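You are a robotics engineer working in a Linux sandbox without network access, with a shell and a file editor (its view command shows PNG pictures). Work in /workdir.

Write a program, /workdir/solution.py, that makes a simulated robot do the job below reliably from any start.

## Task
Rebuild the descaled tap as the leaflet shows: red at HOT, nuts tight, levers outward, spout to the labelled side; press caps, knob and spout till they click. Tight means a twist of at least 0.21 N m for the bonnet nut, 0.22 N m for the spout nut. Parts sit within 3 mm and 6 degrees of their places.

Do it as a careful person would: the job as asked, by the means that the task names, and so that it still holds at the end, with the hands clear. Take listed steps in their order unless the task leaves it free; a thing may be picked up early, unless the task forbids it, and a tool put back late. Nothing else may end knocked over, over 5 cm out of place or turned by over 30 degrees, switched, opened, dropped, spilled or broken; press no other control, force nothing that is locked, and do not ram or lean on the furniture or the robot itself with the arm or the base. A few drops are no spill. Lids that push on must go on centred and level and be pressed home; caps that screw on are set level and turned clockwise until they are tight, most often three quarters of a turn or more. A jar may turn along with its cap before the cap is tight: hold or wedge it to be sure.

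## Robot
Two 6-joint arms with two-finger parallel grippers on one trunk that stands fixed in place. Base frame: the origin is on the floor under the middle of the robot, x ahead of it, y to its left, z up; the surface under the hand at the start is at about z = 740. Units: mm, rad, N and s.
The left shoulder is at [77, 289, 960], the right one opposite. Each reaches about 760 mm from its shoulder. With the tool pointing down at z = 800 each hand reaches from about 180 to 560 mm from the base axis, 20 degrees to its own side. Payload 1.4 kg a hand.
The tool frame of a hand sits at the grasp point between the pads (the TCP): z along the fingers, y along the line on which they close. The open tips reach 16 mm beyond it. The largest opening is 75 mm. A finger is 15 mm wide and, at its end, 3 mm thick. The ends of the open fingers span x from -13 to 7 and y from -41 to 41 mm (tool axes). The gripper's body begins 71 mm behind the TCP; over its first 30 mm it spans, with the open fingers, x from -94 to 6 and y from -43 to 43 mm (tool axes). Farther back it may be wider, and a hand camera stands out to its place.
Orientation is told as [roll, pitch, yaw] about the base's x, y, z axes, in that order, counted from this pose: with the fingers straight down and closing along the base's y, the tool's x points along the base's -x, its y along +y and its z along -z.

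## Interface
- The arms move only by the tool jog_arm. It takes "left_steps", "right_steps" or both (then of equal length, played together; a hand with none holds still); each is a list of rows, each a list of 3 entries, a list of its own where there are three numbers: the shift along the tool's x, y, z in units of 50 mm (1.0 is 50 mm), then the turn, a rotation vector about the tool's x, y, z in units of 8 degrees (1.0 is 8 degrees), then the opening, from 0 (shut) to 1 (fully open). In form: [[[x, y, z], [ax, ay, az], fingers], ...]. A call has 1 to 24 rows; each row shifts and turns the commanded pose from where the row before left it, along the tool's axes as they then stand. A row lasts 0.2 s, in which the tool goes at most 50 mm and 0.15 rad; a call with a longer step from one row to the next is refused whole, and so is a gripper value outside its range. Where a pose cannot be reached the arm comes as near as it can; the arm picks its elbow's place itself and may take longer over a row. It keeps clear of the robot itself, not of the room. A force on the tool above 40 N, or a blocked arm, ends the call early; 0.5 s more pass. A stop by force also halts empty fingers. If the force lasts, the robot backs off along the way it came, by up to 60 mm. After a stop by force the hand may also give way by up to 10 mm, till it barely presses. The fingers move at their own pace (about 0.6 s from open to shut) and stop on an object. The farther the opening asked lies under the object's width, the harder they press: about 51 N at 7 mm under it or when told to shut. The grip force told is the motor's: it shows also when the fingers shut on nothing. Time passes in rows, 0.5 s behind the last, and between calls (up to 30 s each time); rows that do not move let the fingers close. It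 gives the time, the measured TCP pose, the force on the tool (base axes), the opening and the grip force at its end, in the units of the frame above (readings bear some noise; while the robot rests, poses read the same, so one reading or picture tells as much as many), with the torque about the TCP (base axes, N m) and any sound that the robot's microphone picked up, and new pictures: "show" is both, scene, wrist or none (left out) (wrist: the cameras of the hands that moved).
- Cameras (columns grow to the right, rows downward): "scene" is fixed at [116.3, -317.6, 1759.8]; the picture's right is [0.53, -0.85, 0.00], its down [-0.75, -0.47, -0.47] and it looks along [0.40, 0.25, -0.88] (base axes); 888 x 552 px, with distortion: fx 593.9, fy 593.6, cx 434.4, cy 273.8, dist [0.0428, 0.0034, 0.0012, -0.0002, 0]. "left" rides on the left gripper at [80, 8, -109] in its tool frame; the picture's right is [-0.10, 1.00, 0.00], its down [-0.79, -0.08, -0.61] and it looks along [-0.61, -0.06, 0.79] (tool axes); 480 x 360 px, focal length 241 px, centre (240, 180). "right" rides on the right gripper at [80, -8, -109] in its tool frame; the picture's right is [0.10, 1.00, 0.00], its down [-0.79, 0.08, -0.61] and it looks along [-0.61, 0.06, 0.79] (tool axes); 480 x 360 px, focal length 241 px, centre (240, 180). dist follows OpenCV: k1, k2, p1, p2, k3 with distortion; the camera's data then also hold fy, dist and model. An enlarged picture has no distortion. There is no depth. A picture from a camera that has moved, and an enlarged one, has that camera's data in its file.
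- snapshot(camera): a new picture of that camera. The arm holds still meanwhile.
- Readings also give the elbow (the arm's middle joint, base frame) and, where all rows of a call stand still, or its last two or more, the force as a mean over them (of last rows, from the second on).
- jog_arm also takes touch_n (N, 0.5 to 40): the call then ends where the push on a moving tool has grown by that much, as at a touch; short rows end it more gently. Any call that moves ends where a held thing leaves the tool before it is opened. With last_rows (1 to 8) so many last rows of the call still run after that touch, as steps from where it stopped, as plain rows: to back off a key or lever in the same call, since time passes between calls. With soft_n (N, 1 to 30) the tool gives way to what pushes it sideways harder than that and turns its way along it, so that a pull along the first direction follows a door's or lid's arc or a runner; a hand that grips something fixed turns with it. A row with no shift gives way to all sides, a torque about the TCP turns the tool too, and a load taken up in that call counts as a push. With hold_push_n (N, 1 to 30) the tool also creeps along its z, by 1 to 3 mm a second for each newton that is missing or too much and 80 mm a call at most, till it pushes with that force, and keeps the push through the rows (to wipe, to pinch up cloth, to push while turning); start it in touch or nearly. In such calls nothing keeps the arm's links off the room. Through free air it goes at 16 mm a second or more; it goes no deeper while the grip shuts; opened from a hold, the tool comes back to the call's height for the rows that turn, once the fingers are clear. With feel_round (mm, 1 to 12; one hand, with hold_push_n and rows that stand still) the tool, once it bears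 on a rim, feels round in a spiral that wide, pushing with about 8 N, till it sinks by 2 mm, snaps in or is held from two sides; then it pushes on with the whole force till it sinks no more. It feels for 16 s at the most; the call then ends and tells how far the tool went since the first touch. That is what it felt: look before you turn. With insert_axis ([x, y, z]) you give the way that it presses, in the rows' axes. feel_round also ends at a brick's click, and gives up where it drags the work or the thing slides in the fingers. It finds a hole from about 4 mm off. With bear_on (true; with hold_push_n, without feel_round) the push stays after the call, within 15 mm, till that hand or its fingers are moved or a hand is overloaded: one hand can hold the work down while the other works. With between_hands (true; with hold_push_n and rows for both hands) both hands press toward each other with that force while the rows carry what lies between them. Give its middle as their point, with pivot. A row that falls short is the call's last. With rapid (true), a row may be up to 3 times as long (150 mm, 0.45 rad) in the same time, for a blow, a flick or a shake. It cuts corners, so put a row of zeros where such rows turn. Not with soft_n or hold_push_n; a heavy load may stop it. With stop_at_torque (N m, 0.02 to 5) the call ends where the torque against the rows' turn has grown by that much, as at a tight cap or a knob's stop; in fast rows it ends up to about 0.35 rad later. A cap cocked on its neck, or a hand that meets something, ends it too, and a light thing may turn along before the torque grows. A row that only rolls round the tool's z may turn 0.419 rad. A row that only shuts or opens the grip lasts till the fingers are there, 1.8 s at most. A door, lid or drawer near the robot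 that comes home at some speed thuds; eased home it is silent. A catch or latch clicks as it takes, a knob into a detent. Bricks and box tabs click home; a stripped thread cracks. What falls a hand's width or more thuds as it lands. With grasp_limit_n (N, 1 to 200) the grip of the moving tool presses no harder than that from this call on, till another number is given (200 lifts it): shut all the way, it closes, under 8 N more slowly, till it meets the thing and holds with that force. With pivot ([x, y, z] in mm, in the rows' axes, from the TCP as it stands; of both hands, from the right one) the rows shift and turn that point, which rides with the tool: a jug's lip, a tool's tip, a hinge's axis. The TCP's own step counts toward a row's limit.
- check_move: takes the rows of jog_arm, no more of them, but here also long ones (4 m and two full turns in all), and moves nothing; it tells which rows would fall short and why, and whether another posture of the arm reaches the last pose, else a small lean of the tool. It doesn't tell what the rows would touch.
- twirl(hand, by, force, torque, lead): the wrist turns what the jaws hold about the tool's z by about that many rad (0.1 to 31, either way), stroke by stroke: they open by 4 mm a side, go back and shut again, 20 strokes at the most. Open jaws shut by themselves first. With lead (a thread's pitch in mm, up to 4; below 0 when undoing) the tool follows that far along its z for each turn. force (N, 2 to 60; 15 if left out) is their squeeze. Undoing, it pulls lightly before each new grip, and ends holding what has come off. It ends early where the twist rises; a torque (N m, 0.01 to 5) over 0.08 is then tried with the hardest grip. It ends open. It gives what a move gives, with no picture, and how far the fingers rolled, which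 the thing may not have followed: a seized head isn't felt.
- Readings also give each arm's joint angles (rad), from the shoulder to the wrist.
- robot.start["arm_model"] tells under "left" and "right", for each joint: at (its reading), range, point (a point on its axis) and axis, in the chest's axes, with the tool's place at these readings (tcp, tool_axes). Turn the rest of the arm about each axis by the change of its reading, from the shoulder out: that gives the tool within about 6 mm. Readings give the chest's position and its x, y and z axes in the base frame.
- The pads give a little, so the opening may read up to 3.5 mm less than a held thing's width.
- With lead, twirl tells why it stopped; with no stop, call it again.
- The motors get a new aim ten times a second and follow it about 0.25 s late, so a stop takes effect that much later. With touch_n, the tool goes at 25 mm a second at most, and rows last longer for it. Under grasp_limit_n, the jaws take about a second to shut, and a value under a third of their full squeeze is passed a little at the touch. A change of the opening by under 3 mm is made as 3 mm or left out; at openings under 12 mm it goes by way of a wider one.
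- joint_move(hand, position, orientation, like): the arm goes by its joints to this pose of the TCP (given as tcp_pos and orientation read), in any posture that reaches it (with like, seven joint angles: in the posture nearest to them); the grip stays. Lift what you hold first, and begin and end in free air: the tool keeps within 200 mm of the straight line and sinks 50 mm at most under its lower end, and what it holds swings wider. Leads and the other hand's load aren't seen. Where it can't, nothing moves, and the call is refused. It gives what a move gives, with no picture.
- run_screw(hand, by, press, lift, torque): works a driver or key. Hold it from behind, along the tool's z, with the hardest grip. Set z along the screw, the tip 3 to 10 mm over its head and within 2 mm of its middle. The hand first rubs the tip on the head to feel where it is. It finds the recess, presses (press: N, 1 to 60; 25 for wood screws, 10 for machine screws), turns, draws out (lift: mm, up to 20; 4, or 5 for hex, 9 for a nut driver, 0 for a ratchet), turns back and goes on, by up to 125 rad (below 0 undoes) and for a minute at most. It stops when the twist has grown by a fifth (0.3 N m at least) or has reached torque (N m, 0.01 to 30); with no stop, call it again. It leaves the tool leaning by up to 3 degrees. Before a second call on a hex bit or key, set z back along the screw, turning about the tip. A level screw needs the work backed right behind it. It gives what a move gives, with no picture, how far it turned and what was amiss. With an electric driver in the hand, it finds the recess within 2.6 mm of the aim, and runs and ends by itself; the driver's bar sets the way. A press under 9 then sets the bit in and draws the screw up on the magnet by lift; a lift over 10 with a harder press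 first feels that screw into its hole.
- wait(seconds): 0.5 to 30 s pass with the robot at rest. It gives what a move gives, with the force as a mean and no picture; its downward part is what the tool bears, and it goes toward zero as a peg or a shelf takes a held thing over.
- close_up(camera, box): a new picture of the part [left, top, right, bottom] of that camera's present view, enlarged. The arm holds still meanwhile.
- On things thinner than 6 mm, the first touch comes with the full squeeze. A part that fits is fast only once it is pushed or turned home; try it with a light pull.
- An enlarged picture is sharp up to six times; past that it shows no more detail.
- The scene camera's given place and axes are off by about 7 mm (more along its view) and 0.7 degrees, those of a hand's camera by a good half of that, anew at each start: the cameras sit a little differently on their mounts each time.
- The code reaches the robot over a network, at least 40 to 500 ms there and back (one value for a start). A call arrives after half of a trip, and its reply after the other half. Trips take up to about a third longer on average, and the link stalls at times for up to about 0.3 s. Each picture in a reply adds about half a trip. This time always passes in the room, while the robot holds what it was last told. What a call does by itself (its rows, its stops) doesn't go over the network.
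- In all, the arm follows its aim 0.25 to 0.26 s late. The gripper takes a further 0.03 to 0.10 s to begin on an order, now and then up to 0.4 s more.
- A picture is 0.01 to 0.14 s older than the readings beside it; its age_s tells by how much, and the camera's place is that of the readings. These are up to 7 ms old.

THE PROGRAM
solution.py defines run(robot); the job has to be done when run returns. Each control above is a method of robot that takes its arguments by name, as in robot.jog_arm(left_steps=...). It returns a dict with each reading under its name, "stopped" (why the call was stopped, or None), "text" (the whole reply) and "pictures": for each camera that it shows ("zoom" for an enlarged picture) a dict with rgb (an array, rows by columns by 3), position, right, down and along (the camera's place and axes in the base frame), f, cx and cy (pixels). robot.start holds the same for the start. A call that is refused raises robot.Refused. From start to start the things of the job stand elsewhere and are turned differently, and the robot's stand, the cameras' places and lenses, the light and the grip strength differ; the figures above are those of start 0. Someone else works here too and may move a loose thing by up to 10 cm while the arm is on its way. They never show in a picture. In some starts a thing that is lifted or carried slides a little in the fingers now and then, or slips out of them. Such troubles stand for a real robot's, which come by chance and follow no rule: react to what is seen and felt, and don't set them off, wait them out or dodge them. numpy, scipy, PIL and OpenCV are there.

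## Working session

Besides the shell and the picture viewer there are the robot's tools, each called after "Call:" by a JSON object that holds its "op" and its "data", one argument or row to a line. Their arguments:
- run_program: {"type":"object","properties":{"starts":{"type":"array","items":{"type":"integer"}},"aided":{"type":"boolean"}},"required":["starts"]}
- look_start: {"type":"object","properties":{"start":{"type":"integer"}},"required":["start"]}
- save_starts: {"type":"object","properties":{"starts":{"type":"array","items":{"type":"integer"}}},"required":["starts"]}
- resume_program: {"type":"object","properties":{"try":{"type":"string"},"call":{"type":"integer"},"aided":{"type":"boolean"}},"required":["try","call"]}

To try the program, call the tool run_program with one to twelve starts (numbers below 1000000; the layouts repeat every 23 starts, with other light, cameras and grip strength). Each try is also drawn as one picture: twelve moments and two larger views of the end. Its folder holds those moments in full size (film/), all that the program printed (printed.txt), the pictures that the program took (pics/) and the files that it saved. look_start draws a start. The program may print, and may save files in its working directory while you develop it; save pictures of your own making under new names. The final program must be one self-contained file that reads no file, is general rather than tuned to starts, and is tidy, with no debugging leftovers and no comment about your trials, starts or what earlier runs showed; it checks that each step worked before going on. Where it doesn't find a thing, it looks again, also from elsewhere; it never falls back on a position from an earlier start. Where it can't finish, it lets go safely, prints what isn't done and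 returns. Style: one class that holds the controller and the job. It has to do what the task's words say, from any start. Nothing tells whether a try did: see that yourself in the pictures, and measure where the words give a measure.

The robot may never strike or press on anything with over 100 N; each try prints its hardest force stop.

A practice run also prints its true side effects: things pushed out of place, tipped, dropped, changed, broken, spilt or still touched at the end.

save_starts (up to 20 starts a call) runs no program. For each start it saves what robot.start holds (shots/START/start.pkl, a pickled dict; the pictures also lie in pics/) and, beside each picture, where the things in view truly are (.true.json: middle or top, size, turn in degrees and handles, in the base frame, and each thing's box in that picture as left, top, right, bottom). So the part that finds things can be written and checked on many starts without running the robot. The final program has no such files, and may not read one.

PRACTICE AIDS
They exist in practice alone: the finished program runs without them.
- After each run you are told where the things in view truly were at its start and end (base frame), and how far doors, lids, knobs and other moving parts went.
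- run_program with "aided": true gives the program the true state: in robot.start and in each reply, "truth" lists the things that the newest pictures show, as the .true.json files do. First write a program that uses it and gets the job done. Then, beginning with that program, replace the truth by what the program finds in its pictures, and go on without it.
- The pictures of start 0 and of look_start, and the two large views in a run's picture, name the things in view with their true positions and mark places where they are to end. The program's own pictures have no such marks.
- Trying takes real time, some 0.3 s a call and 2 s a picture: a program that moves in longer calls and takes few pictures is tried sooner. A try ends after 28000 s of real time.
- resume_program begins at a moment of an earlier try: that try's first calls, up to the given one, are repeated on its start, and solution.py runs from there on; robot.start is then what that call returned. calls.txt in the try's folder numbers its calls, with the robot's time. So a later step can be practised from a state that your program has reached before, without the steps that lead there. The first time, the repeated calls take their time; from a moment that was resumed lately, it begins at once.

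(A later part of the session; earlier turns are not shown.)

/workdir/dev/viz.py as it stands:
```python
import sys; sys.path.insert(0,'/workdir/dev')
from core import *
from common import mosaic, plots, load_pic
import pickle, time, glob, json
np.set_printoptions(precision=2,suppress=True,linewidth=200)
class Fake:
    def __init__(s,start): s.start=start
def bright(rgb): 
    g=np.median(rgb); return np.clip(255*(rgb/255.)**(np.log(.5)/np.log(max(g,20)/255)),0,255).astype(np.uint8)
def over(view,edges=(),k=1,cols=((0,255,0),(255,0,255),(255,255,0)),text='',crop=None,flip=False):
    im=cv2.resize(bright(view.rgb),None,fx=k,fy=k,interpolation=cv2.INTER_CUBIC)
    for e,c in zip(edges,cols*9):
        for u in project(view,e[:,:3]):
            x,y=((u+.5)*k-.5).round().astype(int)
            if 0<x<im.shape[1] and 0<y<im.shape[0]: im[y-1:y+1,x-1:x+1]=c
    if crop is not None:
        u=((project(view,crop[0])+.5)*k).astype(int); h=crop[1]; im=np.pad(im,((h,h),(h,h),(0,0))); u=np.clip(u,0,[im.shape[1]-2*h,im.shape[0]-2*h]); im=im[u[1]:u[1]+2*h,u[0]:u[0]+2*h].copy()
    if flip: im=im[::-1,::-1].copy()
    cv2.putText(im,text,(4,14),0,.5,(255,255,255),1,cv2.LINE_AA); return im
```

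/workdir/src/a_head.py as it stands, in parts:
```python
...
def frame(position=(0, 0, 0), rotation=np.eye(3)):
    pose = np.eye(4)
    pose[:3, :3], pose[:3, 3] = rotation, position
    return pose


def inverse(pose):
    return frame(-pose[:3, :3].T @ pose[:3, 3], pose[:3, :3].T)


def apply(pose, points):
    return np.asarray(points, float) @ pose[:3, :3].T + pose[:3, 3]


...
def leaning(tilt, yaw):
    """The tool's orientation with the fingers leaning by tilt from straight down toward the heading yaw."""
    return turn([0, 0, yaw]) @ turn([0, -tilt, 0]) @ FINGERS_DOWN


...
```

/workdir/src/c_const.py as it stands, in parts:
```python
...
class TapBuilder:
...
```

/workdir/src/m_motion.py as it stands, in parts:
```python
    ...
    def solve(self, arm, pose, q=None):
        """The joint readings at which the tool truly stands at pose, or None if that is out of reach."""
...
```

```bash
cd /workdir && head -38 runs/011_start4/printed.txt; python3 - <<'E'
import pickle,numpy as np
K=pickle.load(open('runs/011_start4/log.pkl','rb'))['out']['k']
for n in 'right','left':
    L=np.array([k[2] for k in K if k[0]==n]);T=np.array([k[3] for k in K if k[0]==n])
    print(n,[np.round(np.polyfit(L[:,j],-T[:,j],1),2).tolist() for j in range(6)])
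E
```

```text
fingers True [  79.78   -9.01 -106.51]
right 0.84 [-2.12 -4.43  0.01]
right 0.86 [ 2.59 -1.61  1.76]
right 0.93 [ 0.6  -1.25  0.35]
right 0.87 [-1.03  0.15 -0.21]
right 0.82 [ 0.87 -1.35  0.97]
hover tip [-0.21 -0.56  6.22] rot [0.14 0.04 0.05] F [-1.  -1.2 -0.2] lag [ 0. -8. -4. -5.  0.  2.] tau [-0.26  0.35  0.63  0.34  0.1  -0.01]
j1 0.01 tip [-0.5  -0.71  2.65] rot [-0.05  0.39  0.03] F [-4.  -0.8  0.6] lag [ 1. 20.  0. -3.  1. -0.] tau [ 0.48  0.46  1.38  0.83 -0.21  0.07]
j1 0.02 tip [-0.92 -0.94  2.  ] rot [-0.09  0.48  0.03] F [-3.5 -1.6  3.6] lag [ 1. 28. -0. -2.  1. -0.] tau [ 0.09 -0.68  0.7   0.71 -0.01  0.02]
j1 0.03 tip [-0.91 -0.93  1.61] rot [-0.11  0.51  0.03] F [-4.3 -3.1  6. ] lag [ 3. 37.  0. -2.  2.  0.] tau [-0.27 -1.34  0.73  0.94  0.14 -0.05]
seen tip [-1.54 -1.53  2.26] 0.8923076923076924
F 5 tip [-1.   -0.9   1.55] rot [-0.09  0.53 -0.05] F [ 2.9  1.4 10.8] lag [-2. 46. 28. 39. -2. -2.] tau [-0.06 -4.79 -3.76 -1.21  0.08 -0.03]
F 10 tip [-1.83 -1.34  0.41] rot [-0.19  0.72 -0.06] F [-0.2 -0.7 13.4] lag [-2. 67. 41. 57. -5. -3.] tau [-0.2  -5.16 -2.92 -0.54  0.18 -0.06]
F 15 tip [-2.86 -1.38 -0.62] rot [-0.16  0.94 -0.01] F [ 0.6  0.7 17.3] lag [-1. 89. 54. 76. -6. -4.] tau [ 0.11 -6.89 -4.32 -0.98  0.01  0.02]
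F 20 tip [-5.25 -2.21 -2.41] rot [-0.26  1.38  0.03] F [ 0.1  0.  20.9] lag [ -1. 110.  64.  93.  -8.  -4.] tau [-0.04 -8.12 -4.8  -0.96  0.05  0.01]
F 25 tip [-7.24 -2.86 -3.92] rot [-0.34  1.71 -0.03] F [ 1.3  0.7 25.7] lag [ -2. 132.  74. 111.  -9.  -7.] tau [ -0.05 -10.2   -6.39  -1.45   0.07   0.03]
F 15 tip [-4.21 -1.22 -1.95] rot [-0.1   1.27 -0.03] F [ 0.1  0.4 19.5] lag [-1. 89. 54. 76. -6. -5.] tau [ 0.12 -7.67 -4.62 -0.98  0.03  0.  ]
F 5 tip [-2.72 -0.36  0.2 ] rot [ 0.07  0.96 -0.02] F [-0.6  0.4 10.7] lag [-3. 46. 28. 39. -2. -2.] tau [ 0.25 -4.16 -2.39 -0.47 -0.04  0.03]
up tip [ 6.55  3.19 33.33] rot [ 0.6  -0.85 -0.1 ] F [ 0.5 -0.4 -1.6] lag [  5. -37.  -9.  25.  16. -11.] tau [-0.25  0.57  0.29 -0.    0.05 -0.  ]
hover tip [ 0.04 -0.75  6.45] rot [-0.61  0.36 -0.19] F [0.3 0.6 0.2] lag [ 1. -7. -2. -1.  0.  0.] tau [ 0.22 -0.16 -0.23 -0.12 -0.08  0.03]
j1 0.01 tip [-1.64 -1.32  2.27] rot [-0.78  0.87 -0.19] F [-2.7 -1.9  2.7] lag [-0. 26. -3.  1.  0. -0.] tau [-0.44 -0.81  0.29  0.46  0.14 -0.  ]
j1 0.02 tip [-1.62 -1.83  2.02] rot [-0.78  0.91 -0.24] F [-4.6 -1.1  4.1] lag [ 1. 36. -3.  0.  0. -0.] tau [ 0.24 -1.26  0.39  0.67 -0.05  0.04]
j1 0.03 tip [-1.66 -1.95  1.45] rot [-0.74  0.99 -0.25] F [-5.4 -2.1  4.9] lag [ 2. 44. -2.  1.  2. -0.] tau [-0.04 -1.45  0.55  0.86  0.05 -0.03]
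seen tip [-2.03 -1.95  1.48] 0.8513189448441247
F 5 tip [-1.76 -1.95  0.83] rot [-0.75  1.06 -0.28] F [-0.9 -0.4  9.3] lag [-0. 51. 33. 61. 19. -4.] tau [ 0.01 -4.18 -2.48 -0.6  -0.02 -0.04]
F 10 tip [-3.58 -2.58 -0.65] rot [-0.89  1.48 -0.29] F [-1.1  0.3 12. ] lag [-2. 78. 51. 95. 21. -6.] tau [ 0.35 -5.45 -3.32 -0.85 -0.2   0.04]
F 15 tip [-4.62 -2.83 -2.38] rot [-0.97  1.79 -0.27] F [ 0.7  0.7 16.4] lag [ -1. 103.  69. 132.  25.  -8.] tau [ 0.2  -7.69 -5.22 -1.57 -0.13  0.04]
F 20 tip [-6.7  -3.34 -4.95] rot [-1.05  2.2  -0.24] F [-1.8  0.2 20.8] lag [ -2. 128.  83. 171.  28. -11.] tau [ 0.44 -9.36 -5.64 -1.39 -0.23  0.01]
F 25 tip [ -9.77  -3.97 -10.75] rot [-1.31  2.96 -0.22] F [ 1.8  0.5 24.5] lag [ -5. 146.  99. 210.  30. -14.] tau [ -0.07 -11.5   -7.85  -2.38  -0.05  -0.01]
F 15 tip [-5.35 -2.4  -3.76] rot [-0.96  1.98 -0.22] F [-0.2  0.3 18.5] lag [ -1. 103.  69. 132.  24.  -7.] tau [ 0.16 -8.51 -5.5  -1.52 -0.1   0.03]
F 5 tip [-3.35 -1.69 -0.56] rot [-0.77  1.45 -0.22] F [-1.9 -0.5  9.9] lag [-2. 52. 33. 58. 17. -2.] tau [ 0.13 -4.29 -2.29 -0.4  -0.05 -0.03]
up tip [ 3.96  0.11 34.  ] rot [-0.   -0.63 -0.14] F [-0.2  0.4 -1. ] lag [  0. -35.  -6.  20. -18. -12.] tau [ 0.16  0.42  0.28  0.05 -0.03  0.06]
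fingers True [  81.2    11.21 -105.5 ]
left 0.85 [-2.81  7.99 -4.17]
skip
left 0.83 [2.92 0.85 4.16]
left 0.90 [-1.12  1.63 -0.12]
left 0.80 [1.47 1.42 0.41]
right [[20.44, -0.04], [72.45, 0.19], [80.05, -0.16], [13.93, -0.36], [4.46, -0.01], [1.65, -0.0]]
left [[-38.96, -0.27], [75.39, -0.1], [79.07, -0.06], [14.87, -0.59], [3.54, 0.06], [3.43, -0.02]]
```

```bash
cd /workdir && cat > dev/k3.py <<'E'
from viz import *
st=pickle.load(open('shots/4/start.pkl','rb')); b=TapBuilder(Fake(st)); a=b.right
H=inverse(a.home); print(apply(H,a.points)); print(a.axes@H[:3,:3].T); print(a.limits)
t=time.time()
for i in range(50): b.solve(a,frame([520,-100,800],leaning(.4,.3)))
print((time.time()-t)/50)
E
python3 dev/k3.py; ls pics | head; ls runs/007_start4/pics | head -30
```

```text
[[ 253.03 -153.9    63.31]
 [ 233.59 -144.37   23.26]
 [ 177.87 -119.8  -233.65]
 [ -44.63   -1.13 -240.27]
 [ -78.82   18.63 -166.33]
 [ -44.02    0.   -130.99]]
[[-0.04  0.   -1.  ]
 [ 0.47  0.88 -0.02]
 [ 0.47  0.88 -0.02]
 [ 0.47  0.88 -0.02]
 [ 0.88 -0.47 -0.  ]
 [-0.   -0.    1.  ]]
[[-2.58  3.02]
 [-1.54  2.06]
 [ 0.03  3.05]
 [-1.54  1.54]
 [ 0.03  3.11]
 [-2.06  2.06]]
0.0009900617599487304
000_left.json
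000_left.png
000_right.json
000_right.png
000_scene.json
000_scene.png
005_scene.json
005_scene.png
006_zoom.json
006_zoom.png
007_zoom.json
007_zoom.png
008_zoom.json
008_zoom.png
009_zoom.json
009_zoom.png
010_zoom.json
010_zoom.png
011_zoom.json
011_zoom.png
012_zoom.json
012_zoom.png
013_zoom.json
013_zoom.png
014_zoom.json
014_zoom.png
015_zoom.json
015_zoom.png
016_zoom.json
016_zoom.png
```

View /workdir/runs/011_start4/film.png

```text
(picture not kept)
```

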